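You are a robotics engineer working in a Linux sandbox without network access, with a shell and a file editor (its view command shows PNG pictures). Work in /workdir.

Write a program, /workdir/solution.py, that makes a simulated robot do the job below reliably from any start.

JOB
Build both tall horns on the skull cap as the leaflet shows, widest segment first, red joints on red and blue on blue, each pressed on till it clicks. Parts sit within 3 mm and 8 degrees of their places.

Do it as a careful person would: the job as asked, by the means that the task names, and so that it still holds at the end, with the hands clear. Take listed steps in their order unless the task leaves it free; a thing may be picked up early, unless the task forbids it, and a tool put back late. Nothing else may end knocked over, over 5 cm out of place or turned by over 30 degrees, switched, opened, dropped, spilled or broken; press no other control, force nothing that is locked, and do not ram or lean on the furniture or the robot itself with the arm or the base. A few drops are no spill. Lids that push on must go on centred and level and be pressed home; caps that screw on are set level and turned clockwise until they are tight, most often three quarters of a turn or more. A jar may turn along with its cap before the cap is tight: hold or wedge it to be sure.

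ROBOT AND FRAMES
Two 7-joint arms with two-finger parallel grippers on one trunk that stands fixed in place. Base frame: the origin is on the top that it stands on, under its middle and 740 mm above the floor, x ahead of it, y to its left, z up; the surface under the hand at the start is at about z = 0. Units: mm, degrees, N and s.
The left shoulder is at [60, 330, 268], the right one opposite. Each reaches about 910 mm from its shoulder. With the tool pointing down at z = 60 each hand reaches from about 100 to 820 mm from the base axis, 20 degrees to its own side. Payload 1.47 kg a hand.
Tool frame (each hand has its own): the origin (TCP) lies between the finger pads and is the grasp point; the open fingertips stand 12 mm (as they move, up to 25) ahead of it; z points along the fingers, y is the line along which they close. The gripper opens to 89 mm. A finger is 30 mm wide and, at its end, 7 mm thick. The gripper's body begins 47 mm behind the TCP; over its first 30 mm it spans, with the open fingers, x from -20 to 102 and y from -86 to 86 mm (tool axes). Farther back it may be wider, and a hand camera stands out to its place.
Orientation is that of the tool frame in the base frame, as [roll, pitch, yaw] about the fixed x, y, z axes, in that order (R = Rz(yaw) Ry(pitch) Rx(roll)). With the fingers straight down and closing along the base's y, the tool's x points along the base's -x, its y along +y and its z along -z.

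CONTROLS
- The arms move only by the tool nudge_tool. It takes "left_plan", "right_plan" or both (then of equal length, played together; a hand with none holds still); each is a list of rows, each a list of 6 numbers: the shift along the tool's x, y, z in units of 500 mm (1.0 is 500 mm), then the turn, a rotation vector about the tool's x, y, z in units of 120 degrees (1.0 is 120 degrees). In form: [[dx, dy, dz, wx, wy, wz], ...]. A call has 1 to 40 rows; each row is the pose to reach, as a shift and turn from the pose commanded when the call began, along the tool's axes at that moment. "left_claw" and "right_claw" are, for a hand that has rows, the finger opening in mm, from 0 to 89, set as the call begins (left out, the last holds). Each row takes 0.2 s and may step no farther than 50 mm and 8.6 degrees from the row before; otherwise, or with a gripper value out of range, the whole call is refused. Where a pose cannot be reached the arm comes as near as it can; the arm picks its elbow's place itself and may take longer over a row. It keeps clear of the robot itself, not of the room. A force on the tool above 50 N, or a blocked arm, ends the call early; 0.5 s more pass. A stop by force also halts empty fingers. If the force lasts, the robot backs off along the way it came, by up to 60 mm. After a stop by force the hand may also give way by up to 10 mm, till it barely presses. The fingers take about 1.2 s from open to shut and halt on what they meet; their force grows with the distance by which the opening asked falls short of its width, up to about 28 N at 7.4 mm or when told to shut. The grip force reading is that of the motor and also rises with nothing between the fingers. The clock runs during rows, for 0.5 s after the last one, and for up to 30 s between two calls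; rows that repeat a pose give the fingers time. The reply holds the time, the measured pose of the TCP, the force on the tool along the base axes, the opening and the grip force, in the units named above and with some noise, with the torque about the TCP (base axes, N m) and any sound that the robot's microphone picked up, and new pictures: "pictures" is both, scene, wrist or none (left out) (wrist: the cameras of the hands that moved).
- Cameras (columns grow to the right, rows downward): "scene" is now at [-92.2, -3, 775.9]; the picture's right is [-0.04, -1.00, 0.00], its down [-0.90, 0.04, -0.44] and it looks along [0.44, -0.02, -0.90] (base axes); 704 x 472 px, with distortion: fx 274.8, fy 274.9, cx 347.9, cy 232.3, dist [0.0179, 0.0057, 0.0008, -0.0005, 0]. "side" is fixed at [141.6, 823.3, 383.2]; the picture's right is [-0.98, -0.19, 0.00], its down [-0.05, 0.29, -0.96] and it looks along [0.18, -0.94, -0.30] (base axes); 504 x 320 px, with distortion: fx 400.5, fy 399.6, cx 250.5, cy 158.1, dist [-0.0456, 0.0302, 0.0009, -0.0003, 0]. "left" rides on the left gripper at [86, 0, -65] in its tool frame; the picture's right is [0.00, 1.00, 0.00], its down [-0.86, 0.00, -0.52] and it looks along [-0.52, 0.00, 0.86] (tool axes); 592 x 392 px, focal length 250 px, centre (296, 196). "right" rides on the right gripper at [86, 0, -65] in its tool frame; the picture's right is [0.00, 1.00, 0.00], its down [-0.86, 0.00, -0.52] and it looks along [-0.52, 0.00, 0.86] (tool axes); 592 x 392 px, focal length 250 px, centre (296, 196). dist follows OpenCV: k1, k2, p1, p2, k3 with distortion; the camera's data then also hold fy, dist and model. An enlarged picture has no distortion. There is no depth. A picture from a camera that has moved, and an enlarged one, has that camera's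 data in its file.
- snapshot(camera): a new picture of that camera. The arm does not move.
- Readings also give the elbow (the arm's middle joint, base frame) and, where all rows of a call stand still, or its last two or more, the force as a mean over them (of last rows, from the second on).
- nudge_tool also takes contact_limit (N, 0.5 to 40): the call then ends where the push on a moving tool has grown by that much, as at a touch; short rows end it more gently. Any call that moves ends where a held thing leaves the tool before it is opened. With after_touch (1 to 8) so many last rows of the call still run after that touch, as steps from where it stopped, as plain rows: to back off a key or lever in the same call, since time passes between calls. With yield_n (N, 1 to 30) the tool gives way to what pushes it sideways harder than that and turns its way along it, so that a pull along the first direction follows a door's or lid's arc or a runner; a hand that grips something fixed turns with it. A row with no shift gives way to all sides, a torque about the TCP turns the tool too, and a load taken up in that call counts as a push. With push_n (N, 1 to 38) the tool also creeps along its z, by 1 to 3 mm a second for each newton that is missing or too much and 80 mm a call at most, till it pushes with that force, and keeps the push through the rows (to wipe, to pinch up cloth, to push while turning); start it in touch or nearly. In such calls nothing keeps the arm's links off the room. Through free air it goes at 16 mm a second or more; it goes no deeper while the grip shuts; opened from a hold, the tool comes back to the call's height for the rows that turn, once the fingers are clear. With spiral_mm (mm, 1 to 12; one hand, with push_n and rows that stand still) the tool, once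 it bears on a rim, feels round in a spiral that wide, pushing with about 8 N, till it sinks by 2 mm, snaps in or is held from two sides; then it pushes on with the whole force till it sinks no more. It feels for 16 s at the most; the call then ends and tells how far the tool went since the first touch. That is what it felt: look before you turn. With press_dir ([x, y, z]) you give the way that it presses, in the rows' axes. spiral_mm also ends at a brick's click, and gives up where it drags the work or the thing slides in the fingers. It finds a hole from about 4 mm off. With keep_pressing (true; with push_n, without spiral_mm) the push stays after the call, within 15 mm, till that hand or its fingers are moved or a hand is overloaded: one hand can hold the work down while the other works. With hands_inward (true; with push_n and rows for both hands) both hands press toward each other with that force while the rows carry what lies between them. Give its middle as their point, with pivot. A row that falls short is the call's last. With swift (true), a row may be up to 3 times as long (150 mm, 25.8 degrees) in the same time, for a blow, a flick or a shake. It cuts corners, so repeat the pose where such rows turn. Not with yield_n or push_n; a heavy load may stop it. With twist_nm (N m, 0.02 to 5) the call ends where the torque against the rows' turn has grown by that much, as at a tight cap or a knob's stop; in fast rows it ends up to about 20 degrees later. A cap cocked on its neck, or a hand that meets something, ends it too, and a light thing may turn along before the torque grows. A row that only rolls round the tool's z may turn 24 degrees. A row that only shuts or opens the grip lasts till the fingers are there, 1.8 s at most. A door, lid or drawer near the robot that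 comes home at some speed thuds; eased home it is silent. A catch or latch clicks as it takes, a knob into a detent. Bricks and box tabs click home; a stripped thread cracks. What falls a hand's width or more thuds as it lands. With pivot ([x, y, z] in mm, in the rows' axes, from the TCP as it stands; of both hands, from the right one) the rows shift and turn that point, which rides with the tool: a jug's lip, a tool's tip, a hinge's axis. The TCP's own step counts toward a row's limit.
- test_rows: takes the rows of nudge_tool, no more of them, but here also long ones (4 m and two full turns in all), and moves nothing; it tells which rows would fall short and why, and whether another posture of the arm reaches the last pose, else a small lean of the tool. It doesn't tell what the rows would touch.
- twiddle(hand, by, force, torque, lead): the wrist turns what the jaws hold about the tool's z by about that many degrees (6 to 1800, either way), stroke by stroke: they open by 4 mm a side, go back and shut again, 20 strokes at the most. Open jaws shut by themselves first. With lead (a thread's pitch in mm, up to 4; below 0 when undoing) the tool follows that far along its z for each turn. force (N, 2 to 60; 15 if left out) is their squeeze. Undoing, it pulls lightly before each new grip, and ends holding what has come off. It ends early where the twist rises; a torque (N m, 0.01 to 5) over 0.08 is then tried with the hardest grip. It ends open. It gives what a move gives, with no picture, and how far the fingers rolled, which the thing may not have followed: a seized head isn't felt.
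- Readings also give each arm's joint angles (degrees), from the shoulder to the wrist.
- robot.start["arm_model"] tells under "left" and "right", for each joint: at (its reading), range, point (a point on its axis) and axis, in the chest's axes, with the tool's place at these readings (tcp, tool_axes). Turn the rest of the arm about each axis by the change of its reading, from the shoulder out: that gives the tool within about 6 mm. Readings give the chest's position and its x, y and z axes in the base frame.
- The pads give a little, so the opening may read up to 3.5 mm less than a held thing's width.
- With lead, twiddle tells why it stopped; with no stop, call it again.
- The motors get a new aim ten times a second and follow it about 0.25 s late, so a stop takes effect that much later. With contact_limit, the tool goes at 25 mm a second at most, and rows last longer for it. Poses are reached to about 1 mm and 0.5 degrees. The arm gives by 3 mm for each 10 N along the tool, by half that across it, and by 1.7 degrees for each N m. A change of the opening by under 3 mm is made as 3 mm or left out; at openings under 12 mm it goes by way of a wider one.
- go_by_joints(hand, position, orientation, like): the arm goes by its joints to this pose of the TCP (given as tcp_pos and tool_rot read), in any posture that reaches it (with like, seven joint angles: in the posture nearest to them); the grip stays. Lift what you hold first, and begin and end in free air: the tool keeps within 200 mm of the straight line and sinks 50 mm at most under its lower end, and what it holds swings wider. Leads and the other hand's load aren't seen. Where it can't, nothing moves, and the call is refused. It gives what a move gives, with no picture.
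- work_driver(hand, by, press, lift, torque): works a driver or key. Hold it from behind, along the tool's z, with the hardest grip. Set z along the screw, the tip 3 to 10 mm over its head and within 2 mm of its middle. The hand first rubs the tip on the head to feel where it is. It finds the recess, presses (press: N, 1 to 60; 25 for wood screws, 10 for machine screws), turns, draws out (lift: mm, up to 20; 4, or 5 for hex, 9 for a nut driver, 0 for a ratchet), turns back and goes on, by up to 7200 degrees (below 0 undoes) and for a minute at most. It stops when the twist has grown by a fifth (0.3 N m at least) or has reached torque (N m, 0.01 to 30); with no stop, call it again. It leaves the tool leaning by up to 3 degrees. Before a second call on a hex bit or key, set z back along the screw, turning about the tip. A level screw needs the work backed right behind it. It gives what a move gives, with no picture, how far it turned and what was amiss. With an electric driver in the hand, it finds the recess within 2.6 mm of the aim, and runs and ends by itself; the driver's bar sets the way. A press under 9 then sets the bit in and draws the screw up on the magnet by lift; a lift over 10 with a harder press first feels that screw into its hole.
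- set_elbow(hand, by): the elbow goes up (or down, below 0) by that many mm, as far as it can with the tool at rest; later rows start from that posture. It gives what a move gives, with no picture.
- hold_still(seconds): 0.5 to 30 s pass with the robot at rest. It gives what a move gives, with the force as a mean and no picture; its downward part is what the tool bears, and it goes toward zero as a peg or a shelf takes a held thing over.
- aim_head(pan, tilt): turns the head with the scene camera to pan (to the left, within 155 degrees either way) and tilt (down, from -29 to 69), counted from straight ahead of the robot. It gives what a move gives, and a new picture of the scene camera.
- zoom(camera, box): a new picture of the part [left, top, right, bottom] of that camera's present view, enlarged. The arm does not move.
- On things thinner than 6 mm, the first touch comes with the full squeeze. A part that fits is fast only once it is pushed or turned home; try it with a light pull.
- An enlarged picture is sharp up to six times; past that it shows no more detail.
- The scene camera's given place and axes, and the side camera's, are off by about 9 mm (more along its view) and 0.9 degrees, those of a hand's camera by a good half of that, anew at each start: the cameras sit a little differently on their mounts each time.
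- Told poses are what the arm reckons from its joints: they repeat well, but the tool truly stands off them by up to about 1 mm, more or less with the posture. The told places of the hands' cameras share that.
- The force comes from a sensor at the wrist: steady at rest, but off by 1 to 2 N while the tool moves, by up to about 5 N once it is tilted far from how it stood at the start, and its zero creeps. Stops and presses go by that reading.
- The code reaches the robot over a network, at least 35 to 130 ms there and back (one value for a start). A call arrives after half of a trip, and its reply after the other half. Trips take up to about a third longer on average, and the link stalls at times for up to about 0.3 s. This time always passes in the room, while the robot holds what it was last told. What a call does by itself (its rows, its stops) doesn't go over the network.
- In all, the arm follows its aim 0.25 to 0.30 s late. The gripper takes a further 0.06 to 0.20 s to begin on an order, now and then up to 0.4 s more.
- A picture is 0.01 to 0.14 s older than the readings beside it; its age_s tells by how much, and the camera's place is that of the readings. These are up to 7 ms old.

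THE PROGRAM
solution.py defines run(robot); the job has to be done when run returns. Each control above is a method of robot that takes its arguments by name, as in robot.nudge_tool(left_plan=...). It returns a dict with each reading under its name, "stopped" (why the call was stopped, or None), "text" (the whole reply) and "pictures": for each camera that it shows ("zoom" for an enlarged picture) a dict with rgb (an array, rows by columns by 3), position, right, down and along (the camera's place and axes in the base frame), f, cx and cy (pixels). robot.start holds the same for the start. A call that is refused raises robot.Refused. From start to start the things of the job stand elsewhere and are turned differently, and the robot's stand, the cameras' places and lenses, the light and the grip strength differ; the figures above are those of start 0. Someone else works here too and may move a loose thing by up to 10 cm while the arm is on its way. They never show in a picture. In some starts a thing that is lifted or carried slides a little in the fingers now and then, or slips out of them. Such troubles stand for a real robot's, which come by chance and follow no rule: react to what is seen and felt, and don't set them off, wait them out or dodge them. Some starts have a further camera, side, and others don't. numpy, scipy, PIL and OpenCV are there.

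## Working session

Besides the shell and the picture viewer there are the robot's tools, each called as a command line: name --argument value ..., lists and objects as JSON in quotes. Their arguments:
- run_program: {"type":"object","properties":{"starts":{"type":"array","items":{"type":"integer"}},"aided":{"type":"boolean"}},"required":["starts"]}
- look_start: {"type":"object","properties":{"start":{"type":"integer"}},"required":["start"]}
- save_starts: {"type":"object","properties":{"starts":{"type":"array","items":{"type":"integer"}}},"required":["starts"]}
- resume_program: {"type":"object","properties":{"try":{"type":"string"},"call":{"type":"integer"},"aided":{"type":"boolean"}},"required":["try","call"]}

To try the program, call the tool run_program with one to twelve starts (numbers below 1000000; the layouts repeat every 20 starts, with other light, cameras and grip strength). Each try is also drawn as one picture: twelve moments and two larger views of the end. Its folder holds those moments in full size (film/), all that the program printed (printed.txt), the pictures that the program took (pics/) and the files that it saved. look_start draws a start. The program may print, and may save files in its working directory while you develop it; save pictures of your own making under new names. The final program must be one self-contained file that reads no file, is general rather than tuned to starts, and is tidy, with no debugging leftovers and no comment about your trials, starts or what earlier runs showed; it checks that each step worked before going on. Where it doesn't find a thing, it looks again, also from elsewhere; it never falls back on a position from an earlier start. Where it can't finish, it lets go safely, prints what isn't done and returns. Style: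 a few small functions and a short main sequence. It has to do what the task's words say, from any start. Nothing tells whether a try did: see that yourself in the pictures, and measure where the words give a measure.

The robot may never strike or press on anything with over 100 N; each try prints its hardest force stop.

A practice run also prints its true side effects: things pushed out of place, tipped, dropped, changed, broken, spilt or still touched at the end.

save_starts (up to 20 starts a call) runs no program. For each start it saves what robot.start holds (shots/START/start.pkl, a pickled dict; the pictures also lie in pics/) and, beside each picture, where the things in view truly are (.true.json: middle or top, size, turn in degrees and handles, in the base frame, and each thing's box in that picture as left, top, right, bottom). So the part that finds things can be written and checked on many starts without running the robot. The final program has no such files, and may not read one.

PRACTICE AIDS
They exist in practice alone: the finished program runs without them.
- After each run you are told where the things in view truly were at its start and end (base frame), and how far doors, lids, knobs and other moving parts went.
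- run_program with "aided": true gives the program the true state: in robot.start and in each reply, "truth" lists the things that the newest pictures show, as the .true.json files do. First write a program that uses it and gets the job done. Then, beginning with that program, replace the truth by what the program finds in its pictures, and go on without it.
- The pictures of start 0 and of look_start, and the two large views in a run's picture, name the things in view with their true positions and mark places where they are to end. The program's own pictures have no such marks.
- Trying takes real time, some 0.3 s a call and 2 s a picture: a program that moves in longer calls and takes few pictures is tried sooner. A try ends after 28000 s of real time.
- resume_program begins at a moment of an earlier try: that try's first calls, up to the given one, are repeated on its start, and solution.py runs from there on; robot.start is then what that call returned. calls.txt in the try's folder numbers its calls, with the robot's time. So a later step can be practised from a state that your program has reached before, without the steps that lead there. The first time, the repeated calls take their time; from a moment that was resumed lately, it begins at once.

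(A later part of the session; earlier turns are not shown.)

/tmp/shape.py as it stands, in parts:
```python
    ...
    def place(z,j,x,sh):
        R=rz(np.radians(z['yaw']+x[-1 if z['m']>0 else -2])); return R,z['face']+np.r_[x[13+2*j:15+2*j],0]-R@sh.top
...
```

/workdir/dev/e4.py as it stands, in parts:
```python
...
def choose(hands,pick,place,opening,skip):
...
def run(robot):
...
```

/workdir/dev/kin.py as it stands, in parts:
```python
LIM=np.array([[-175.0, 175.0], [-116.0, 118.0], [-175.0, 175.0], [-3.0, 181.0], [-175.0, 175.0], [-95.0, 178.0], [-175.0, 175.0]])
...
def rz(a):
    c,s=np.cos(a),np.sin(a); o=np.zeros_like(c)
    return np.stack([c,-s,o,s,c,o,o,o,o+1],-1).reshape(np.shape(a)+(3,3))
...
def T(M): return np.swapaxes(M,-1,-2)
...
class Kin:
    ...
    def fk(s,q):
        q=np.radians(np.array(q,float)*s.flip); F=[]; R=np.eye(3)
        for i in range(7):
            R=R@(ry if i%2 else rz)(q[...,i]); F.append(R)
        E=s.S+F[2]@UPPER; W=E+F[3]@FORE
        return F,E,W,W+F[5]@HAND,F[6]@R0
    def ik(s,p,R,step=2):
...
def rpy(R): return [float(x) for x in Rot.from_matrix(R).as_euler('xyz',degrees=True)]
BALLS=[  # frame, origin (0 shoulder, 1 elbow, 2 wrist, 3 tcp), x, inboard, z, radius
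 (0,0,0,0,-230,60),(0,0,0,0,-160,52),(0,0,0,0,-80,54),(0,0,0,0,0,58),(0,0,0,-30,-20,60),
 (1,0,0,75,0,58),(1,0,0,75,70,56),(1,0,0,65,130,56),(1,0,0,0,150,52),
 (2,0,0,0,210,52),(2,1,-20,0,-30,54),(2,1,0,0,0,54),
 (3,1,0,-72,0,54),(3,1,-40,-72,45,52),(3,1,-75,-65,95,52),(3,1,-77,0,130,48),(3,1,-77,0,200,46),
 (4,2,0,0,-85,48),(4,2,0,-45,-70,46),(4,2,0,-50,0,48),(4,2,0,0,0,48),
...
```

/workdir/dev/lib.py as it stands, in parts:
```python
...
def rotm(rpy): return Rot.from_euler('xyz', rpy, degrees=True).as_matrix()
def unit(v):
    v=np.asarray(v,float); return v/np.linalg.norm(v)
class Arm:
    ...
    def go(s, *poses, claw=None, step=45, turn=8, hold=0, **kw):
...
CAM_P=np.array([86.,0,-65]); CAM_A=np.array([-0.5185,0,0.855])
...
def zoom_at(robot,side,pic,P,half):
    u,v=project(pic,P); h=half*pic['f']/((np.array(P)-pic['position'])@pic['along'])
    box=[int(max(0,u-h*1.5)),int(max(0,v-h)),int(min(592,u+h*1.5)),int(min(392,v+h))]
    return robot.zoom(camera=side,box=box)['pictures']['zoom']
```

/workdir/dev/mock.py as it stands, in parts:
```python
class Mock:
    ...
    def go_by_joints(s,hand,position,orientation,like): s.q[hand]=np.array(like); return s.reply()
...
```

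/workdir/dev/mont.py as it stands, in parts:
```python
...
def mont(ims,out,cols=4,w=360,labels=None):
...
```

```bash
cd /workdir; cat dev/plan.py dev/e4.py dev/mock.py
```

```text
def hand_balls(opening):
    h=opening/2; tip=np.sqrt(55**2-(h-9)**2)-30
    B=[(0,0,-115,44),(-35,0,-115,28),(0,22,-75,30),(0,-22,-75,30),(86,0,-65,20),(55,0,-88,16)]
    for s in (1,-1):
        B+=[(x,s*(h+3),tip-6,6.5) for x in (-9,0,9)]+[(x,s*(h+6),tip-22,10) for x in (-6,6)]+[(0,s*(h+12),tip-42,17),(0,s*(h+22),tip-68,21)]
    return np.array(B,float)
def spheres(K,q,opening=89):
    F,E,W,t,R=K.fk(q); O=[K.S,E,W,t]; H=hand_balls(opening)
    A=np.stack([O[o]+F[f]@np.array([x,y*K.sg,z]) for f,o,x,y,z,r in BALLS],-2)
    return np.concatenate([A,t[...,None,:]+H[:,:3]@T(R)],-2), np.r_[[b[5] for b in BALLS],H[:,3]]
def apart(A,ra,B,rb):
    return (np.linalg.norm(A[...,:,None,:]-B[...,None,:,:],axis=-1)-ra[:,None]-rb).min((-1,-2))
class Room:
    def __init__(s,pts,start):
        pts=np.array(pts); s.far=pts[:,0].max()+52; s.things={}; s.y=[]
        for side,sg in (('right',-1),('left',1)):
            B,r=spheres(Kin(side),start[side+'_joint angles']); s.y.append(sg*max(465,(sg*pts[:,1]).max()+128,(sg*B[:,1]+r).max()-25))
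    def clear(s,K,q,opening,other,skip=()):
        B,r=spheres(K,q,opening); x,y,z=np.moveaxis(B,-1,0)
        c=[np.minimum(y-s.y[0],s.y[1]-y)-r+12]
        c.append(np.maximum((s.far+0.5*z-x)/1.12,np.minimum(z-275,s.far+225-x))-r+8)
        c.append(np.hypot(y,x+0.14*z)-r-35)
        c.append(np.where(np.arange(len(r))>5,z-9-r+25,99))
        C=np.array([v for k,v in s.things.items() if k not in skip]).reshape(-1,4)
        if len(C):
            d=np.hypot(np.maximum(np.linalg.norm(B[...,None,:2]-C[:,:2],axis=-1)-C[:,2],0),np.maximum(z[...,None]-C[:,3],0)).min(-1)
            c.append(d-r+10)
        out=np.min([v.min(-1) for v in c],0)
        out=np.minimum(out,apart(B[...,17:,:],r[17:],B[...,:9,:],r[:9])+10)
        if other is not None: out=np.minimum(out,apart(B,r,*other)-5)
        return out
def nearest(Q,q):
    return Q[np.linalg.norm(Q[None]-q[:,None],axis=2).argmin(1)]
def postures(K,p,R):
    q=K.ik(np.array(p,float),R)
    return q[(np.abs(q[:,4])<80)&(np.abs(q[:,0])<120)&(np.abs(q[:,2])<120)&(q[:,3]<178)&(q[:,3]>15)&(np.abs(q[:,6])<165)]
PARKS=[(0,-30,0,110,0,100,-90),(-12,-35,20,105,10,108,-90),(100,10,-104,88,10,95,-90),(100,20,-110,80,15,95,-90),(0,-42,8,105,0,117,-90)]
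class Hand(Arm):
    def __init__(s,robot,side,room):
        Arm.__init__(s,robot,side); s.K=Kin(side); s.room=room; s.opening=89
    @property
    def q(s): return np.array(s.last[s.side+'_joint angles'])
    def obstacle(s,q=None): return spheres(s.K,s.q if q is None else q,s.opening)
    def station(s,poses,opening,other,skip):
        """postures at the first pose, with the least clearance on going on straight through the others"""
        Q=q=postures(s.K,*poses[0]); c=np.full(len(Q),40.)
        for p,R in poses:
            N=postures(s.K,p,R)
            if not len(N) or not len(Q): return Q[:0],c[:0]
            n=nearest(N,q); c=np.minimum(c,s.room.clear(s.K,n,opening,other,skip))-100*(np.abs(n-q).max(1)>45); q=n
        return Q,c
    def legs(s,A,B,other):
        """cost and least clearance of straight joint moves from postures A to postures B"""
        t=(np.arange(1,17)/16)[:,None,None]**1.3
        c=s.room.clear(s.K,A+(B-A)*t,s.opening,other)
        return 60+np.abs(B-A).max(-1)*0.5+np.exp((20-np.clip(c,-40,60))/4).mean(0)*200, c.min(0)
    def way(s,Q,extra):
        """cheapest chain of postures from here to one of Q"""
        other=s.other.obstacle(); q0=s.q
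        cost,c=s.legs(q0[None],Q,other); i=(cost+extra).argmin()
        if c[i]>=17: return [Q[i]],c[i]
        Q=Q[np.unique(np.r_[i,np.argsort(extra)[:1]])]; V=list(PARKS)
        for q in (q0,*Q):
            p,R=s.K.fk(q)[3:]
            for z in {p[2],max(p[2],230),max(p[2],330)}:
                N=postures(s.K,np.r_[p[:2],z],R)
                if len(N): V+=[nearest(N,q[None])[0],N[(s.room.clear(s.K,N,s.opening,other).clip(None,30)-0.1*np.abs(N-q).max(1)).argmax()]]
        V=np.unique(np.round(V),axis=0); V=V[s.room.clear(s.K,V,s.opening,other)>8]
        V=np.r_[q0[None],Q,V]; i,j=np.triu_indices(len(V),1); W,C=np.zeros((2,len(V),len(V)))
        W[i,j],C[i,j]=s.legs(V[i],V[j],other)
        from scipy.sparse.csgraph import dijkstra
        d,back=dijkstra(W,directed=False,indices=0,return_predecessors=True)
        chain=[1+d[1:1+len(Q)].argmin()]
        while chain[0]: chain.insert(0,back[chain[0]])
        return V[chain[1:]],min((C+C.T)[a,b] for a,b in zip(chain,chain[1:]))
    def joints(s,q):
        p,R=s.K.fk(q)[3:]
        t0=s.last['clock']; q0=s.q
        r=s.robot.go_by_joints(hand=s.side,position=list(map(float,p)),orientation=rpy(R),like=list(map(float,q))); s.last=r; s.p=p; s.R=R
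        if r['stopped'] or np.abs(s.q-q).max()>7: print('JOINTS',s.side,q.round(),s.q,r['stopped'])
        return r
    def reach(s,Q,extra):
        c0=s.room.clear(s.K,s.q,s.opening,s.other.obstacle())
        chain,c=s.way(Q,extra)
        if c<min(12,c0-1): print('tight',s.side,c,c0,len(chain))
        if c<min(3,c0-3): print('NO WAY'); return False
        for q in chain: s.joints(q)
        return True
    def travel(s,poses,opening,skip=()):
        Q,c=s.station(poses,opening,s.other.obstacle(),skip)
        if not len(Q): print('NO POSTURE'); return False
        extra=np.exp((26-c.clip(-20,40))/6)*30+np.abs(Q[:,4]); k=np.argsort(extra)[:16]
        if not s.reach(Q[k],extra[k]): return False
        s.go(poses[0]); return True
    def park(s,cs=0):
        P=np.array(PARKS,float); c=np.minimum(s.room.clear(s.K,P,s.opening,s.other.obstacle()),np.zeros(len(P))+cs+0.)
        extra=np.exp((20-c.clip(-20,40))/4)*100
        i=np.abs(P-s.q).max(1).argmin()
        if np.abs(P[i]-s.q).max()<8 and extra[i]<extra.min()+100: return True
        k=extra<extra.min()+100
        return s.reach(P[k],extra[k])
    def cam(s):
        p=np.array(s.last[s.side+'_tcp_pos']);R=rotm(s.last[s.side+'_tool_rot']); a=R@unit(CAM_A)
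        return dict(position=p+R@CAM_P,along=a,right=R[:,1],down=np.cross(a,R[:,1]),f=249.6,cx=296,cy=196)
    def shot(s,P,half):
        z=zoom_at(s.robot,s.side,s.cam(),P,half); z['tcp']=s.last[s.side+'_tcp_pos']; z['rot']=s.last[s.side+'_tool_rot']; z['side']=s.side
        return z
SH=[(2.1,0.6),(5.2,2.2),(9.25,3.5),(12.2,5),(11.9,6.2),(9.3,7.6),(2,18)]
RB=[27,24.5,22,19.7,17.2,14.3,11.5]
FACE={0:(365.75,232.32),1:(274.2,285.91),2:(195.09,170.4),3:(369.28,325.48),4:(200.82,260.86),5:(363.33,152.1),7:(276.13,-301.91),8:(363.99,-163.73),9:(363.45,-344.18),10:(279.53,-219.02),11:(368.17,-263.56)}
def brief(H,t,r):
    s=H.side; extra=[l for l in r['text'].split('\n') if not l.startswith(('stopped','left_','right_','clock','chest','head','left joints','right joints'))]
    print(' ',t,r['clock'],r[s+'_tcp_pos'],r[s+'_tool_rot'],'F',r[s+'_wrist_force'],r[s+'_moment'],'w',r[s+'_width'],r[s+'_grasp_force'],extra)
def choose(hands,pick,place,opening,skip):
    best=None
    for H in hands:
        for turn,pref in ((0,0),(180,0)):
            Z=rz(np.radians(turn)); A=(pick[0],Z@pick[1]); B=(place[0],Z@place[1])
            up=lambda P:[(P[0]+[0,0,80],P[1]),P]
            cs=[]
            for q in PARKS:
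                o=H.other.obstacle(np.array(q,float))
                a=H.station(up(A),opening,o,skip)[1]; b=H.station(up(B),opening,o,skip)[1]
                cs.append(min(a.max(),b.max()) if len(a) and len(b) else -99)
            sc=min(max(cs),20)-np.linalg.norm(pick[0][:2]-H.K.S[:2])/200+3*(np.linalg.norm(pick[0][:2]-H.K.S[:2])>260)+ (turn==pick[2])*2
            if best is None or sc>best[0]: best=(sc,H,A,B,cs)
    return best[1:]
def run(robot):
    TR=[t for t in robot.start['truth'] if 'jointed' in t['name']]
    D=np.array(TR[0]['centre'])-[365,230,27]
    room=Room([t['centre'] for t in TR],robot.start); room.things={i:(*t['centre'][:2],max(t['size'][:2])/2,t['foot_top_z'][1]) for i,t in enumerate(TR)}
    room.things.update({('cap',k):(260+D[0],-10+D[1]+k*45,70,32) for k in (-1,0,1)})
    L,R=Hand(robot,'left',room),Hand(robot,'right',room); L.other,R.other=R,L
    R.park(30); L.park(30); data=[]
    top={-1:np.array([260,36,55.4])+D,1:np.array([260,-56,55.4])+D}
    for m in top: room.things['horn',m,-1]=(*top[m][:2],30,65)
    for k in range(7):
      for m in (-1,1):
        i=k+7*(m>0); t=TR[i]; yaw=t['yaw']+(180 if m<0 else 0); gy=-90*m
        sh=np.array([SH[k][0],m*SH[k][1],0]); Z=rz(np.radians(yaw)); G=rz(np.radians(gy))
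        if i in FACE: base=np.r_[FACE[i],9.4]+D-Z@sh
        elif k==5: base=np.r_[t['centre'][:2],9.4]-Z@[3.3,m*2.1,0]
        else: base=np.r_[t['centre'][:2],9.4]-Z@[0,m*4.5,0]
        ang=np.degrees(np.arctan2(sh[1],sh[0])); off=0.25*sh*(1 if k<6 else .4)+[0,0,27.5]
        opening=2*RB[k]+14; skip=[i]+[('horn',m,j) for j in range(-1,k)]
        H,A,B,cs=choose((L,R),(base+Z@off,down(yaw+ang+180),0 if m>0 else 180),(top[m]+G@off,down(gy+ang+180)),opening,skip)
        print('PART',k,m,H.side,np.round(cs),A[0].round(1),B[0].round(1))
        O=H.other
        if not O.park(np.array(cs)): return
        up=np.array([0,0,1.])
        if not H.travel([(A[0]+80*up,A[1]),A],opening,skip): return
        H.go((A[0]+30*up,A[1]),claw=opening,hold=3); H.opening=opening
        H.go(A,contact_limit=6)
        H.go((H.p,H.R),claw=0,hold=4)
        del room.things[i]
        brief(H,'lift',H.go((A[0]+60*up,A[1]),step=20))
        z=H.shot(H.p-12*up,36); z['what']=('held',i); z['truth']=H.last.get('truth'); z['base']=A[1].T@(base-A[0]); z['Z']=A[1].T@Z; data.append(z)
        if not H.travel([(B[0]+80*up,B[1]),B],opening,skip): return
        z=H.shot(top[m],36); z['what']=('target',i); data.append(z)
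        z=H.shot(H.p-12*up,36); z['what']=('held2',i); z['base']=A[1].T@(base-A[0]); z['Z']=A[1].T@Z; data.append(z)
        H.go((B[0]+14*up,B[1]),step=20,hold=2)
        brief(H,'touch',H.go((B[0]-3*up,B[1]),contact_limit=4,step=2))
        r=H.go((H.p,H.R),hold=9,push_n=30); brief(H,'push',r); H.sync()
        if 'snap' not in r['text']: r=H.go((H.p,H.R),hold=3,push_n=35,spiral_mm=3); brief(H,'spiral',r); H.sync()
        if 'snap' not in r['text'] and r['clock']: return
        z=H.shot(H.p-12*up,36); z['what']=('pressed',i); data.append(z)
        H.go((H.p,H.R),claw=opening,hold=3)
        r=H.go((H.p+80*up,H.R),step=20,pictures='wrist')
        z=H.shot(top[m]+20*up,42); z['what']=('after',i); data.append(z)
        c=[t for t in r['truth'] if 'jointed' in t['name'] and np.linalg.norm(np.array(t['centre'])-top[m]-15*up)<30]
        print('  truth',[(t['centre'],t['yaw'],t['tilt'],t['foot_top_z']) for t in c],'want',top[m])
        pickle.dump(data,open('data.pkl','wb'))
        room.things['horn',m,k]=(*(top[m]+G@sh/2)[:2],RB[k]+6,top[m][2]+(36 if k<6 else 55))
        top[m]=top[m]+G@sh+27*up
      if k==LAST: return
LAST=6
class Mock:
    class Refused(Exception): pass
    def __init__(s,i):
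        s.start=pickle.load(open(f'shots/{i}/start.pkl','rb')); s.K={k:Kin(k) for k in ('left','right')}
        s.start['truth']=json.load(open(f'shots/{i}/pics/000_scene.true.json'))['things']
        if len(s.start['truth'])<16:
            T0=json.load(open('shots/0/pics/000_scene.true.json'))['things']; d=np.array([t for t in s.start['truth'] if 'cap' in t['name']][0]['centre'])-T0[-1]['centre']
            s.start['truth']=[dict(t,centre=list(t['centre']+d)) for t in T0]
        s.q={k:np.array(s.start[k+'_joint angles']) for k in s.K}; s.log=[]
    def reply(s):
        r=dict(stopped=None,text='',clock=0,truth=[])
        for k in s.K:
            p,R=s.K[k].fk(s.q[k])[3:]
            r.update({k+'_tcp_pos':list(p),k+'_tool_rot':rpy(R),k+'_joint angles':list(s.q[k]),k+'_wrist_force':0,k+'_moment':0,k+'_width':0,k+'_grasp_force':0})
        return r
    def go_by_joints(s,hand,position,orientation,like): s.q[hand]=np.array(like); return s.reply()
    def nudge_tool(s,**a):
        for k in s.K:
            if k+'_plan' in a:
                p,R=s.K[k].fk(s.q[k])[3:]
                for row in a[k+'_plan']:
                    row=np.array(row); N=s.K[k].ik(p+R@row[:3]*500,R@Rot.from_rotvec(np.radians(row[3:]*120)).as_matrix(),1)
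                    s.q[k]=nearest(N,s.q[k][None])[0]
        return s.reply()
    def zoom(s,**a): return {'pictures':{'zoom':{}}}
```

```bash
cd /workdir; cat dev/vis.py dev/model.py dev/load.py dev/mont.py dev/geo.py; cat /tmp/cal.py
```

```text
from scipy.optimize import least_squares
from scipy import ndimage as ndi
def tint(rgb,colour):
    L=np.log(cv2.GaussianBlur(rgb.astype(np.float32),(0,0),1.0)+12)
    return L[...,0]+0.5*L[...,2]-1.5*L[...,1] if colour=='red' else L[...,2]-L[...,0]
def rays(pic,uv):
    uv=np.asarray(uv,float)
    return pic['along']+((uv[...,:1]-pic['cx'])*pic['right']+(uv[...,1:]-pic['cy'])*pic['down'])/pic['f']
def on_plane(pic,uv,z):
    d=rays(pic,uv); return pic['position']+d*((z-pic['position'][2])/d[...,2:])
def fixcam(pic,x):
    A=np.array([pic['right'],pic['down'],pic['along']]).T
    B=A@Rot.from_rotvec(np.radians(x[3:6])).as_matrix()
    return dict(pic,position=pic['position']+A@x[:3],right=B[:,0],down=B[:,1],along=B[:,2])
def blob_edge(pic,colour,near):
    t=tint(pic['rgb'],colour); m=(t>0.5).astype(np.uint8)
    n,lab,st,ce=cv2.connectedComponentsWithStats(m)
    k=1+np.argmin(np.linalg.norm(ce[1:]-near,axis=1)+1e4*(st[1:,4]<300))
    c=max(cv2.findContours((lab==k).astype(np.uint8),cv2.RETR_EXTERNAL,cv2.CHAIN_APPROX_NONE)[0],key=len)[:,0].astype(float)
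    tg=np.roll(c,-5,0)-np.roll(c,5,0); nr=nrm(np.c_[-tg[:,1],tg[:,0]])
    if ((c-c.mean(0))*nr).sum()<0: nr=-nr
    s=np.arange(-5,5.01,0.5); P=c[:,None]+nr[:,None]*s[:,None]
    im=pic['rgb'].astype(np.float32)
    V=cv2.remap(im,P[...,0].astype(np.float32),P[...,1].astype(np.float32),cv2.INTER_LINEAR,borderMode=cv2.BORDER_REPLICATE)
    a,b=V[:,:4].mean(1),V[:,-4:].mean(1); d=a-b
    w=((V-b[:,None])*d[:,None]).sum(2)/((d*d).sum(1)[:,None]+1e-6)
    off=np.trapezoid(np.clip(w,-0.2,1.2),s,axis=1)-5
    e=c+nr*off[:,None]
    h,wd=t.shape; ok=(c[:,0]>5)&(c[:,0]<wd-6)&(c[:,1]>5)&(c[:,1]<h-6)
    return e[ok][::3]
class Shape:
    """r0,r1,bulge,sx,sy,qx,qy,h,pegr,flat,pegh,chamfer"""
    def __init__(s,v,mirror,tip=False):
        s.v=v; s.tip=tip
        r0,r1,b,sx,sy,qx,qy,s.h,s.pr,s.flat,s.ph,s.ch=v[:12]
        t=np.linspace(0,1,61); s.z=t*s.h
        if tip: s.r=np.interp(t,np.linspace(0,1,len(v)-12),v[12:])
        else: s.r=r0+(r1-r0)*t+b*np.abs(np.sin(3*np.pi*t))**v[12]
        s.c=np.c_[sx*t+qx*t*(t-1),mirror*(sy*t+qy*t*(t-1))]
        s.top=np.r_[s.c[-1],s.h]
        a=np.radians(np.arange(0,360,5.)); s.u=np.c_[np.cos(a),np.sin(a),0*a]
        s.P=np.c_[s.c,s.z][:,None]+s.r[:,None,None]*s.u
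        s.N=s.u-np.array([0,0,1.])*(np.gradient(s.r,s.z)[:,None]+np.gradient(s.c,s.z,axis=0)@s.u[:,:2].T)[...,None]
    def inside(s,X,m=0.15):
        z=X[...,2]; d=np.hypot(X[...,0]-np.interp(z,s.z,s.c[:,0]),X[...,1]-np.interp(z,s.z,s.c[:,1]))
        body=(z>m)&(z<s.h-m)&(d<np.interp(z,s.z,s.r)-m)
        Y=X-s.top
        peg=(Y[...,2]>0)&(Y[...,2]<s.ph-m)&(Y[...,0]<s.flat-m)&(np.hypot(Y[...,0],Y[...,1])<np.minimum(s.pr,s.pr-s.ch+s.ph-Y[...,2])-m)
        return body|peg
    def edges(s,eye):
        """points, tangents, kind (0 body outline,1 face rim,2 peg top,3 peg base, 4 shoulder)"""
        g=((eye-s.P)*s.N).sum(-1); out=[]
        for A,B,sel in ((np.s_[:-1],np.s_[1:],lambda a,b:(a<0)&(b>=0)),):
            k=sel(g[A],g[B]); w=(g[A][k]/(g[A][k]-g[B][k]))[:,None]
            P=s.P[A][k]*(1-w)+s.P[B][k]*w; N=s.N[A][k]*(1-w)+s.N[B][k]*w
            out.append((P,np.cross(N,eye-P),0))
        g2=np.roll(g,-1,1); k=(g*g2<0); k[1::2]=False; w=(g[k]/(g[k]-g2[k]))[:,None]
        P=s.P[k]*(1-w)+np.roll(s.P,-1,1)[k]*w; N=s.N[k]*(1-w)+np.roll(s.N,-1,1)[k]*w
        out.append((P,np.cross(N,eye-P),0))
        tg=np.cross([0,0,1.],s.u); k=g[0]>0
        out.append((s.P[0][k],tg[k],0))
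        if not s.tip:
            out.append((s.P[-1],tg,1))
            for r,z,kind in ((s.pr-s.ch,s.ph,2),(s.pr,s.ph-s.ch,4),(s.pr,0,3)):
                k=(s.u[:,0]*r<s.flat); k[1::2]=False
                out.append((s.top+[0,0,z]+r*s.u[k],tg[k],kind))
                if kind!=4:
                    y=np.linspace(-.9,.9,15)*np.sqrt(max(r*r-s.flat**2,0.1))
                    out.append((s.top+np.c_[s.flat+0*y,y,z+0*y],np.tile([0,1.,0],(15,1)),kind+3))
        P,Tg=(np.concatenate([o[i] for o in out]) for i in (0,1)); kind=np.concatenate([np.full(len(o[0]),o[2]) for o in out])
        X=P[:,None]+nrm(eye-P)[:,None]*np.arange(0.6,60,0.8)[:,None]
        ok=~s.inside(X).any(1)
        return P[ok],nrm(Tg[ok]),kind[ok]
def feat(rgb,sig=0.8):
    L=np.log(cv2.GaussianBlur(rgb.astype(np.float32),(0,0),sig)+15)
    return np.dstack([L.mean(2),1.5*(L[...,0]-L[...,1]),1.5*(L[...,1]-L[...,2])])
def measure(pic,F,P,Tg,rng):
    uv=project(pic,P); t=nrm(project(pic,P+0.1*Tg)-uv); n=np.c_[-t[:,1],t[:,0]]
    s=np.arange(-rng-1,rng+1.01,0.5)
    V=0
    for k in (-2,0,2):
        X=(uv[:,None]+n[:,None]*s[:,None]+k*t[:,None]).astype(np.float32)
        V=V+cv2.remap(F,X[...,0],X[...,1],cv2.INTER_LINEAR,borderMode=cv2.BORDER_REPLICATE)/3
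    G=np.linalg.norm(V[:,4:]-V[:,:-4],axis=2); s=s[2:-2]
    i=np.clip((G*np.exp(-0.5*(s/rng)**2)).argmax(1),1,len(s)-2); j=np.arange(len(i))
    a,b,c=G[j,i-1],G[j,i],G[j,i+1]
    off=s[i]+0.5*np.clip(0.5*(a-c)/(a-2*b+c-1e-9),-1,1)
    return uv+n*off[:,None],n,b
for f in ('lib','kin','vis','mont'): exec(open(f'dev/{f}.py').read())
np.set_printoptions(suppress=True,precision=2,linewidth=170)
import warnings; warnings.simplefilter('ignore')
CAL=pickle.load(open('dev/cal0.pkl','rb'))
D=[]
for side in ('left','right'):
    for z in pickle.load(open(f'runs/005_start0/{side}.pkl','rb')):
        z['position']=z['tcp']+rotm(z['rot'])@[86.3,0,-65]
        z=fixcam(z,CAL[side,'tcp']); z['cx']-=.5; z['cy']-=.5; D.append(z)
import numpy as np, cv2
def mont(ims,out,cols=4,w=360,labels=None):
    ims=[cv2.resize(i,(w,int(i.shape[0]*w/i.shape[1])),interpolation=cv2.INTER_AREA) for i in ims]
    h=max(i.shape[0] for i in ims); W=np.zeros((h*((len(ims)+cols-1)//cols),w*cols,3),np.uint8)
    for k,i in enumerate(ims):
        i=i.copy()
        if labels: cv2.putText(i,str(labels[k]),(3,14),0,0.45,(255,255,255),1)
        W[(k//cols)*h:(k//cols)*h+i.shape[0],(k%cols)*w:(k%cols+1)*w]=i
    cv2.imwrite(out,W[...,::-1])
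import numpy as np, pickle, cv2
def ray(pic,u,v):
    if 'dist' in pic:
        K=np.array([[pic['f'],0,pic['cx']],[0,pic.get('fy',pic['f']),pic['cy']],[0,0,1]])
        x,y=cv2.undistortPoints(np.array([[[u,v]]],float),K,np.array(pic['dist'],float))[0,0]
    else: x,y=(u-pic['cx'])/pic['f'],(v-pic['cy'])/pic['f']
    return pic['along']+x*pic['right']+y*pic['down']
def onz(pic,u,v,z):
    d=ray(pic,u,v); return pic['position']+d*(z-pic['position'][2])/d[2]
for f in ('lib','kin','vis','mont'): exec(open(f'dev/{f}.py').read())
np.set_printoptions(suppress=True,precision=2,linewidth=170)
CAL={}
for side in ('left','right'):
  for mode in ('cam','tcp'):
   for fs in (0,1):
    D=[dict(z) for z in pickle.load(open(f'runs/005_start0/{side}.pkl','rb')) if z['what'][0]=='cap']
    for z in D:
        k=z['what'][1]; z['e']=blob_edge(z,'red' if k>0 else 'blue',project(z,[260,-10+48*k,54]))+0.5
        if mode=='tcp': z['position']=z['tcp']+rotm(z['rot'])@[86.3,0,-65]
    if mode=='cam' and fs==0 and side=='left':
        ims=[]
        for z in D:
            im=z['rgb'].copy()
            for e in z['e']: cv2.circle(im,(int(e[0]),int(e[1])),2,(0,255,0),-1)
            ims.append(im)
        mont(ims,'pics/m1.png',6,240)
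    def res(x,split=False):
        out=[]
        for z in D:
            c=x[6:9] if z['what'][1]>0 else x[9:12]
            P=on_plane(dict(fixcam(z,x),f=z['f']*(1+fs*x[13]/100)),z['e'],c[2]); out.append(np.linalg.norm(P-c,axis=1)-x[12])
        return out if split else np.concatenate(out)
    r=least_squares(res,[0]*6+[260,38,54,260,-58,54,25,0],loss='soft_l1',f_scale=0.1)
    r=least_squares(res,r.x,loss='cauchy',f_scale=0.15)
    print(side,mode,fs,r.x,np.median(np.abs(r.fun)).round(3))
    if fs==0: CAL[side,mode]=r.x[:6]
pickle.dump(CAL,open('dev/cal0.pkl','wb'))
```

View /workdir/start0/pics/000_scene.png

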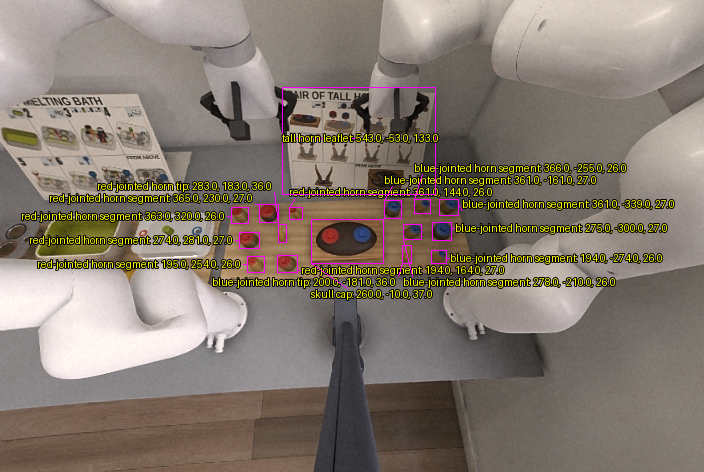

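```bash
cd /workdir; cat > dev/plan.py <<'E'
def hand_balls(opening):
    h=opening/2; tip=np.sqrt(55**2-(h-9)**2)-30
    B=[(0,0,-115,44),(-35,0,-115,28),(0,22,-75,30),(0,-22,-75,30),(86,0,-65,20),(55,0,-88,16),(0,0,6,22)]
    for s in (1,-1):
        B+=[(x,s*(h+3),tip-6,7) for x in (-8,8)]+[(0,s*(h+6),tip-22,14),(0,s*(h+12),tip-42,17),(0,s*(h+22),tip-68,21)]
    return np.array(B,float)
def spheres(K,q,opening=89):
    F,E,W,t,R=K.fk(q); O=[K.S,E,W,t]; H=hand_balls(opening)
    A=np.stack([O[o]+F[f]@np.array([x,y*K.sg,z]) for f,o,x,y,z,r in BALLS],-2)
    return np.concatenate([A,t[...,None,:]+H[:,:3]@T(R)],-2), np.r_[[b[5] for b in BALLS],H[:,3]]
def dist(A,B):
    return np.sqrt(np.abs((A*A).sum(-1)[...,None]+(B*B).sum(-1)[...,None,:]-2*A@T(B)))
def apart(A,ra,B,rb):
    return (dist(A,B)-ra[:,None]-rb).min((-1,-2))
class Room:
    def __init__(s,pts,start):
        pts=np.array(pts); s.far=pts[:,0].max()+52; s.things={}; s.y=[]
        for side,sg in (('right',-1),('left',1)):
            B,r=spheres(Kin(side),start[side+'_joint angles']); s.y.append(sg*max(465,(sg*pts[:,1]).max()+128,(sg*B[:,1]+r).max()-25))
    def clear(s,K,q,opening,other,skip=(),split=False):
        B,r=spheres(K,q,opening); x,y,z=np.moveaxis(B,-1,0)
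        c=[np.minimum(y-s.y[0],s.y[1]-y)-r+12]
        c.append(np.maximum((s.far+0.5*z-x)/1.12,np.minimum(z-275,s.far+225-x))-r+8)
        c.append(np.hypot(y,x+0.14*z)-r-35)
        c.append(np.where(np.arange(len(r))>5,z-9-r+25,99))
        C=np.array([v for k,v in s.things.items() if k not in skip]).reshape(-1,4)
        if len(C):
            d=np.hypot(np.maximum(dist(B[...,9:,:2],C[:,:2])-C[:,2],0),np.maximum(z[...,9:,None]-C[:,3],0)).min(-1)
            c.append(d-r[9:]+10)
        c=[v.min(-1) for v in c]
        c.append(apart(B[...,17:,:],r[17:],B[...,:9,:],r[:9])+10)
        if other is not None: c.append(apart(B,r,*other)-5)
        return np.array(c) if split else np.min(c,0)
def nearest(Q,q):
    return Q[dist(q,Q).argmin(1)]
def postures(K,p,R,step=3):
    q=K.ik(np.array(p,float),R,step)
    return q[(np.abs(q[:,[0,2,4,6]])<[125,125,173,168]).all(1)&(q[:,3]<178)&(q[:,3]>15)&(np.abs(q[:,5])>15)]
PARKS=[(0,-30,0,110,0,100,-90),(-6,-42,10,105,0,117,-90),(100,10,-104,88,10,95,-90)]
class Hand(Arm):
    def __init__(s,robot,side,room):
        Arm.__init__(s,robot,side); s.K=Kin(side); s.room=room; s.opening=89; s.rng=np.random.default_rng(0)
    @property
    def q(s): return np.array(s.last[s.side+'_joint angles'])
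    def obstacle(s,q=None): return spheres(s.K,s.q if q is None else q,s.opening)
    def station(s,poses,opening,other,skip):
        """postures at the first pose, with the least clearance on going on straight through the others"""
        Q=q=postures(s.K,*poses[0]); c=np.full(len(Q),40.)
        for p,R in poses:
            N=postures(s.K,p,R)
            if not len(N) or not len(Q): return Q[:0],c[:0]
            n=nearest(N,q); c=np.minimum(c,s.room.clear(s.K,n,opening,other,skip))-100*(np.abs(n-q).max(1)>45); q=n
        return Q,c
    def legs(s,chains,other,least):
        """cost and least clearance of straight joint moves along chains of postures"""
        A,B=chains[:,:-1],chains[:,1:]; far=np.abs(B-A).max(-1)
        t=np.linspace(0,1,int(np.clip(far.max()/7,8,24)))
        q=A+(B-A)*t[:,None,None,None]; p=s.K.fk(q)[3]
        c=s.room.clear(s.K,q,s.opening,other)
        c[0,:,0]=c[1,:,0]
        c=np.minimum(c,165-np.linalg.norm(p-p[0]-(p[-1]-p[0])*t[:,None,None,None],axis=-1))
        c=np.minimum(c,55+p[...,2]-p[[0,-1],...,2].min(0))
        short=np.maximum(22-c,0)
        return (far*(0.5+(short**2).mean(0)/30)).sum(1)+10*np.maximum(least-c.min((0,2)),0)**1.5, c.min((0,2))
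    def way(s,Q,extra):
        """cheapest chain of postures from here to one of Q"""
        other=s.other.obstacle(); q0=s.q; rng=s.rng
        least=min(16,s.room.clear(s.K,q0,s.opening,other),s.room.clear(s.K,Q,s.opening,other).max()-2)
        best=None
        for vias in range(4):
            goal=rng.integers(len(Q),size=150) if vias else np.arange(len(Q))
            t=np.linspace(0,1,vias+2)[:,None]; inner=(t>0)&(t<1)
            chains=q0+(Q[goal,None]-q0)*t; keep=slice(0)
            for spread in (30,25,20,14,10,7,4) if vias else (0,):
                noise=rng.normal(size=chains.shape)*spread*inner*(rng.random(chains.shape)<0.7); noise[keep]=0
                chains=np.clip(chains+noise,LIM[:,0]+2,LIM[:,1]-2)
                cost,c=s.legs(chains,other,least); cost+=extra[goal]+40*vias
                order=np.argsort(cost)[:8]; i=order[0]
                if best is None or cost[i]<best[0]: best=cost[i],chains[i,1:],c[i]
                order=np.resize(order,64); chains,goal,keep=chains[order],goal[order],slice(8)
            if best[2]>=least: break
        return best[1],best[2],least
    def joints(s,q):
        p,R=s.K.fk(q)[3:]
        t0=s.last['clock']; q0=s.q
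        r=s.robot.go_by_joints(hand=s.side,position=list(map(float,p)),orientation=rpy(R),like=list(map(float,q))); s.last=r; s.p=p; s.R=R
        if r['stopped'] or np.abs(s.q-q).max()>7: print('JOINTS',s.side,q.round(),s.q,r['stopped'])
        return r
    def reach(s,Q,extra):
      for tries in range(4):
        chain,c,least=s.way(Q,extra)
        if c<least-2 or len(chain)>1: print('   way',s.side,round(c),round(least),len(chain),chain[-1].round())
        if c<least-10: print('NO WAY'); continue
        try:
            for q in chain: s.joints(q)
            return True
        except s.robot.Refused as e: print('REFUSED',s.q,q,e)
      return False
    def travel(s,poses,opening,skip=()):
        Q,c=s.station(poses,opening,s.other.obstacle(),skip)
        if not len(Q): print('NO POSTURE'); return False
        extra=awkward(Q,c); k=np.argsort(extra+0.2*np.abs(Q-s.q).max(1))[:16]
        if not s.reach(Q[k],extra[k]): return False
        s.go(poses[0]); return True
    def park(s,cs=0):
        P=np.array(PARKS,float); c=np.minimum(s.room.clear(s.K,P,s.opening,s.other.obstacle()),np.zeros(len(P))+cs+0.)
        extra=np.exp((20-c.clip(-20,40))/4)*100+30*np.arange(len(P))
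        i=np.abs(P-s.q).max(1).argmin()
        if np.abs(P[i]-s.q).max()<8 and extra[i]<extra.min()+100: return True
        k=extra<extra.min()+100
        return s.reach(P[k],extra[k])
    def cam(s):
        p=np.array(s.last[s.side+'_tcp_pos']);R=rotm(s.last[s.side+'_tool_rot']); a=R@unit(CAM_A)
        return dict(position=p+R@CAM_P,along=a,right=R[:,1],down=np.cross(a,R[:,1]),f=249.6,cx=296,cy=196)
    def shot(s,P,half):
        z=zoom_at(s.robot,s.side,s.cam(),P,half); z['tcp']=s.last[s.side+'_tcp_pos']; z['rot']=s.last[s.side+'_tool_rot']; z['side']=s.side
        return z
def awkward(Q,c): return np.exp((26-c.clip(-20,40))/6)*30+np.minimum(np.abs(Q[:,4]),200-np.abs(Q[:,4])+120)
E
python - <<'E'
import re
s=open('/workdir/dev/e4.py').read()
a=s.index('def choose'); b=s.index('def run')
s=s[:a]+'''def choose(hands,pick,place,opening,skip):
    best=None
    for H in hands:
        for turn,pref in ((0,0),(180,0)):
            Z=rz(np.radians(turn)); A=(pick[0],Z@pick[1]); B=(place[0],Z@place[1])
            up=lambda P:[(P[0]+[0,0,80],P[1]),P]
            cs=[];sc=[]
            for q in PARKS:
                o=H.other.obstacle(np.array(q,float))
                a=H.station(up(A),opening,o,skip); b=H.station(up(B),opening,o,skip)
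                ok=len(a[0]) and len(b[0])
                cs.append(min(a[1].max(),b[1].max()) if ok else -99)
                sc.append(awkward(*a).min()+awkward(*b).min() if ok else 1e9)
            sc=min(sc)+np.linalg.norm(pick[0][:2]-H.K.S[:2])/5-(turn==pick[2])*40
            if best is None or sc<best[0]: best=(sc,H,A,B,cs)
    return best[1:]
'''+s[b:]
open('/workdir/dev/e4.py','w').write(s)
E
cat > /tmp/mk.py <<'E'
import sys,time
for f in ('lib','kin','plan','e4','mock'): exec(open(f'dev/{f}.py').read())
np.set_printoptions(suppress=True,precision=1,linewidth=170)
brief=lambda *a:None
_p=print
def print(*a):
    if a[0]!='  truth': _p(*a)
pickle.dump=lambda *a:None
for i in map(int,sys.argv[1:]):
    t=time.time(); print('START',i); run(Mock(i)); print('t',time.time()-t)
E
OMP_NUM_THREADS=1 python /tmp/mk.py 0 7; rm -f data.pkl
```

```text
START 0
PART 0 -1 left [23. 23. 23.] [365.6 230.7  36.9] [260.2  36.5  82.9]
PART 0 1 right [25. 25. 25.] [ 275.1 -300.6   36.9] [260.2 -56.5  82.9]
   way right 22 16 2 [-16. -52.  29. 173.  26.  58.  39.]
PART 1 -1 left [19. 19. 19.] [274.6 281.7  36.9] [261.2  39.4 109.9]
PART 1 1 right [25. 25. 25.] [ 361.1 -160.7   36.9] [261.2 -59.4 109.9]
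PART 2 -1 right [23. 23. 23.] [194.9 163.   36.9] [263.7  45.6 136.9]
PART 2 1 right [25. 25. 25.] [ 361.1 -337.2   36.9] [263.7 -65.6 136.9]
PART 3 -1 left [25. 25. 25.] [362.8 318.   36.9] [267.6  55.6 163.9]
PART 3 1 right [25. 25. 25.] [ 278.1 -209.2   36.9] [267.6 -75.6 163.9]
PART 4 -1 right [25. 17. 14.] [194.1 253.3  36.9] [272.8  67.7 190.9]
PART 4 1 right [25. 25. 25.] [ 366.  -253.7   36.9] [272.8 -87.7 190.9]
   way right 28 16 2 [ -4. -21.  19. 157.  10.  44.  84.]
PART 5 -1 left [25. 25. 25.] [361.3 143.3  36.9] [279.4  79.  217.9]
PART 5 1 left [25. 18.  4.] [ 194.1 -273.    36.9] [279.4 -99.  217.9]
PART 6 -1 left [25. 25. 25.] [280.9 184.7  36.9] [286.9  86.2 244.9]
   way left 23 16 2 [ -5. -41.  42. 164.  34.  54. 159.]
   way left 39 16 2 [  33.  -29.   11.  128.    5.   81. -132.]
PART 6 1 left [25. 25. 25.] [ 197.3 -181.    36.9] [ 286.9 -106.2  244.9]
   way left 26 16 2 [ 80.  19.  -6. 112.   2.  49.  63.]
t 6.991560935974121
START 7
PART 0 -1 left [23. 23. 23.] [415.6 130.7  36.9] [310.2 -63.5  82.9]
PART 0 1 right [25. 25. 25.] [ 325.1 -400.6   36.9] [ 310.2 -156.5   82.9]
PART 1 -1 left [19. 19. 19.] [324.6 181.7  36.9] [311.2 -60.6 109.9]
PART 1 1 right [25. 25. 25.] [ 411.1 -260.7   36.9] [ 311.2 -159.4  109.9]
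PART 2 -1 left [23. 23. 23.] [244.9  63.   36.9] [313.7 -54.4 136.9]
PART 2 1 right [25. 25. 25.] [ 411.1 -437.2   36.9] [ 313.7 -165.6  136.9]
PART 3 -1 left [25. 25. 25.] [412.8 218.   36.9] [317.6 -44.4 163.9]
PART 3 1 right [25. 25. 25.] [ 328.1 -309.2   36.9] [ 317.6 -175.6  163.9]
PART 4 -1 left [25. 25. 25.] [244.1 153.3  36.9] [322.8 -32.3 190.9]
   way left 24 16 2 [  14.  -40.   33.  166.   27.   52. -108.]
PART 4 1 right [25. 25. 25.] [ 416.2 -353.7   36.9] [ 322.8 -187.7  190.9]
PART 5 -1 left [25. 25. 25.] [411.3  43.3  36.9] [329.4 -21.  217.9]
PART 5 1 right [25. 25. 25.] [ 243.1 -373.    36.9] [ 329.4 -199.   217.9]
   way right 23 16 2 [ 48. -26. -47. 154. 154. -47. -90.]
   way right 28 16 2 [ 16. -36.   7. 137.   4.  79.  72.]
PART 6 -1 left [25. 25. 25.] [330.9  84.7  36.9] [336.9 -13.8 244.9]
   way left 36 16 2 [  20.   -9.   29.  109.    4.   78. -126.]
PART 6 1 right [25. 25. 25.] [ 247.3 -281.    36.9] [ 336.9 -206.2  244.9]
   way right 26 16 2 [  83.  -28.  -52.  154.  150.  -48. -114.]
   way right 21 16 2 [ -3. -37.  19. 132.  11.  84.  18.]
t 7.52534556388855
```

```bash
cd /workdir; (OMP_NUM_THREADS=1 python /tmp/mk.py 1 2 3 4 5 6 8 9 10 > /tmp/a.txt &  OMP_NUM_THREADS=1 python /tmp/mk.py 11 12 13 14 15 16 17 18 19 > /tmp/b.txt; wait); cat /tmp/a.txt /tmp/b.txt | grep -v PART | awk '/START/||/NO/||/Error/||(/way/&&$3<$4)'; rm -f data.pkl
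```

```text
START 1
START 2
START 3
START 4
START 5
START 6
START 8
START 9
START 10
START 11
START 12
START 13
START 14
START 15
START 16
START 17
START 18
START 19
```

```bash
cd /workdir; cat dev/lib.py dev/kin.py dev/plan.py dev/e4.py > solution.py
```

```text
(no output)
```

run_program --starts '[0]' --aided true

```text
start 0: the program ran to its end; ended at 125 s after 75 calls; force stops 0; side effects: th blue0 is still touched; th blue1 is still touched; picture: runs/007_start0/film.png
truly, at the start (base frame, mm): red-jointed horn segment middle [365.0, 230.0, 27.0], turned -81.0 degrees; red-jointed horn segment middle [274.0, 281.0, 27.0], turned -62.0 degrees; red-jointed horn segment middle [194.0, 164.0, 27.0], turned -71.0 degrees; red-jointed horn segment middle [363.0, 320.0, 26.0], turned -109.0 degrees; red-jointed horn segment middle [195.0, 254.0, 26.0], turned -104.0 degrees; red-jointed horn segment middle [361.0, 144.0, 26.0], turned -64.0 degrees; red-jointed horn tip middle [283.0, 183.0, 36.0], turned -125.0 degrees; blue-jointed horn segment middle [275.0, -300.0, 27.0], turned -67.0 degrees; blue-jointed horn segment middle [361.0, -161.0, 27.0], turned -69.0 degrees; blue-jointed horn segment middle [361.0, -339.0, 27.0], turned -92.0 degrees; blue-jointed horn segment middle [278.0, -210.0, 26.0], turned -104.0 degrees; blue-jointed horn segment middle [366.0, -255.0, 26.0], turned -105.0 degrees; blue-jointed horn segment middle [194.0, -274.0, 26.0], turned -107.0 degrees; blue-jointed horn tip middle [200.0, -181.0, 36.0], turned -94.0 degrees; tall horn leaflet middle [543.0, -53.0, 133.0], turned -96.0 degrees; skull cap middle [260.0, -10.0, 37.0], turned -90.0 degrees
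truly, at the end (base frame, mm): red-jointed horn segment middle [260.0, 36.0, 73.0], turned -90.0 degrees; red-jointed horn segment middle [261.0, 39.0, 100.0], turned -90.0 degrees; red-jointed horn segment middle [195.0, 164.0, 27.0], turned -71.0 degrees; red-jointed horn segment middle [363.0, 320.0, 26.0], turned -109.0 degrees; red-jointed horn segment middle [195.0, 254.0, 26.0], turned -104.0 degrees; red-jointed horn segment middle [361.0, 144.0, 26.0], turned -64.0 degrees; red-jointed horn tip middle [283.0, 183.0, 36.0], turned -125.0 degrees; blue-jointed horn segment middle [260.0, -56.0, 73.0], turned -90.0 degrees; blue-jointed horn segment middle [261.0, -60.0, 102.0], turned -94.0 degrees; blue-jointed horn segment middle [361.0, -339.0, 27.0], turned -92.0 degrees; blue-jointed horn segment middle [278.0, -210.0, 26.0], turned -104.0 degrees; blue-jointed horn segment middle [366.0, -255.0, 26.0], turned -105.0 degrees; blue-jointed horn segment middle [194.0, -274.0, 26.0], turned -107.0 degrees; blue-jointed horn tip middle [200.0, -181.0, 36.0], turned -94.0 degrees; skull cap middle [260.0, -10.0, 37.0], turned -90.0 degrees; tall horn board middle [280.0, -10.0, 5.0], turned -90.0 degrees
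PART 0 -1 left [23. 23. 23.] [365.6 230.7  36.9] [260.2  36.5  82.9]
  lift 16.7 [365.6, 230.1, 97.5] [-180.0, -0.1, -97.1] F [0.2, -0.4, 0.0] [0.05, 0.02, 0.0] w 52.7 27.1 []
   stopped and): the force on the tool changed by as much as was as
  touch 23.9 [260.5, 35.9, 85.0] [-180.0, 0.0, -106.1] F [-0.4, 0.0, 0.9] [0.01, -0.02, 0.0] w 52.7 28.0 []
  push 26.5 [260.4, 35.3, 81.4] [179.5, 0.2, -106.2] F [-7.7, 8.8, 28.1] [0.3, 0.4, -0.03] w 53.3 27.9 ['heard: snap']
  truth [([260.0, 36.0, 73.0], -90.0, 0, [55.0, 91.0])] want [260.   36.   55.4]
PART 0 1 right [25. 25. 25.] [ 275.1 -300.6   36.9] [260.2 -56.5  82.9]
   way right 21 16 2 [ -2. -48.  12. 174.  11.  54.  51.]
  lift 46.3 [274.7, -300.5, 97.2] [179.9, 0.0, -51.1] F [0.1, 0.0, -0.5] [0.01, 0.02, -0.01] w 52.7 27.6 []
   stopped hand): the force on the tool changed by as much as was a
  touch 53.6 [260.6, -56.1, 84.3] [179.9, -0.1, -73.9] F [0.1, 0.3, 0.5] [-0.02, 0.02, 0.01] w 52.7 27.2 []
  push 56.2 [260.0, -55.6, 81.5] [179.8, -0.1, -73.8] F [-8.9, -9.1, 29.6] [-0.25, 0.23, 0.0] w 52.7 28.2 ['heard: snap']
  truth [([260.0, -56.0, 73.0], -90.0, 0, [55.0, 91.0])] want [260.  -56.   55.4]
PART 1 -1 left [19. 19. 19.] [274.6 281.7  36.9] [261.2  39.4 109.9]
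  lift 74.9 [274.3, 281.8, 97.1] [179.8, -0.1, -85.1] F [0.3, -0.5, -0.3] [0.07, 0.04, 0.0] w 48.1 27.0 []
   stopped and): the force on the tool changed by as much as was as
  touch 82.8 [261.1, 38.8, 111.7] [179.9, 0.0, -113.0] F [-0.1, -0.4, 0.7] [0.08, -0.05, 0.0] w 48.1 26.6 []
  push 85.4 [261.3, 37.9, 105.5] [179.8, 0.0, -113.4] F [-8.0, 8.1, 27.4] [0.32, 0.27, -0.15] w 48.8 28.2 ['heard: snap']
  truth [([260.0, 36.0, 73.0], -90.0, 0, [55.0, 91.0]), ([261.0, 40.0, 100.0], -90.0, 0, [82.0, 118.0])] want [260.6  38.1  82.4]
PART 1 1 right [25. 25. 25.] [ 361.1 -160.7   36.9] [261.2 -59.4 109.9]
  lift 103.1 [360.9, -159.9, 97.6] [-180.0, 0.0, -46.0] F [0.1, 0.1, -0.3] [-0.01, 0.02, 0.0] w 48.1 26.1 []
   stopped hand): the force on the tool changed by as much as was a
  touch 110.0 [261.4, -59.1, 111.0] [-179.9, 0.0, -67.2] F [0.1, 0.3, 0.5] [-0.06, 0.02, 0.0] w 48.1 26.4 []
  push 112.6 [261.4, -57.9, 105.8] [179.9, 0.0, -66.9] F [-9.3, -7.8, 26.9] [-0.22, 0.34, 0.09] w 48.8 27.8 []
   stopped hand): it sank and bears again, or is held from two side
  spiral 124.7 [260.3, -59.7, 105.4] [-177.1, 2.3, -69.8] F [-1.0, -0.5, 3.5] [-0.08, 0.13, 0.01] w 48.8 28.3 ['the right tool went since the first touch: [-1.2, -1.7, -0.2]']
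```

```bash
cd /workdir; tail -22 runs/007_start0/calls.txt | cut -c1-260; ls runs/007_start0/pics | tail -30
```

```text
54 82.8 s nudge_tool
55 85.4 s nudge_tool
56 85.5 s zoom
57 87.7 s nudge_tool
58 89.0 s nudge_tool
59 89.1 s zoom
60 91.7 s go_by_joints
61 95.5 s go_by_joints
62 96.2 s nudge_tool
63 97.8 s nudge_tool
64 99.6 s nudge_tool
65 101.8 s nudge_tool
66 103.1 s nudge_tool
67 103.2 s zoom
68 105.0 s go_by_joints
69 105.7 s nudge_tool
70 105.8 s zoom
71 105.8 s zoom
72 107.6 s nudge_tool
73 110.0 s nudge_tool
74 112.6 s nudge_tool
75 124.7 s nudge_tool
035_zoom.json
035_zoom.png
039_zoom.json
039_zoom.png
040_zoom.json
040_zoom.png
045_zoom.json
045_zoom.png
048_right.json
048_right.png
049_zoom.json
049_zoom.png
059_zoom.json
059_zoom.png
063_zoom.json
063_zoom.png
064_zoom.json
064_zoom.png
069_zoom.json
069_zoom.png
071_left.json
071_left.png
073_zoom.json
073_zoom.png
083_zoom.json
083_zoom.png
086_zoom.json
086_zoom.png
087_zoom.json
087_zoom.png
```

```bash
cd /workdir; cat > /tmp/m.py <<'E'
import pickle,sys
exec(open('dev/mont.py').read())
D=pickle.load(open(sys.argv[1],'rb'))
if len(sys.argv)>2: D=[z for z in D if z['what'][0] in sys.argv[2:]]
mont([z['rgb'] for z in D],'pics/m1.png',5,330,[z['what'] for z in D])
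E
python /tmp/m.py runs/007_start0/data.pkl
```

```text
(no output)
```

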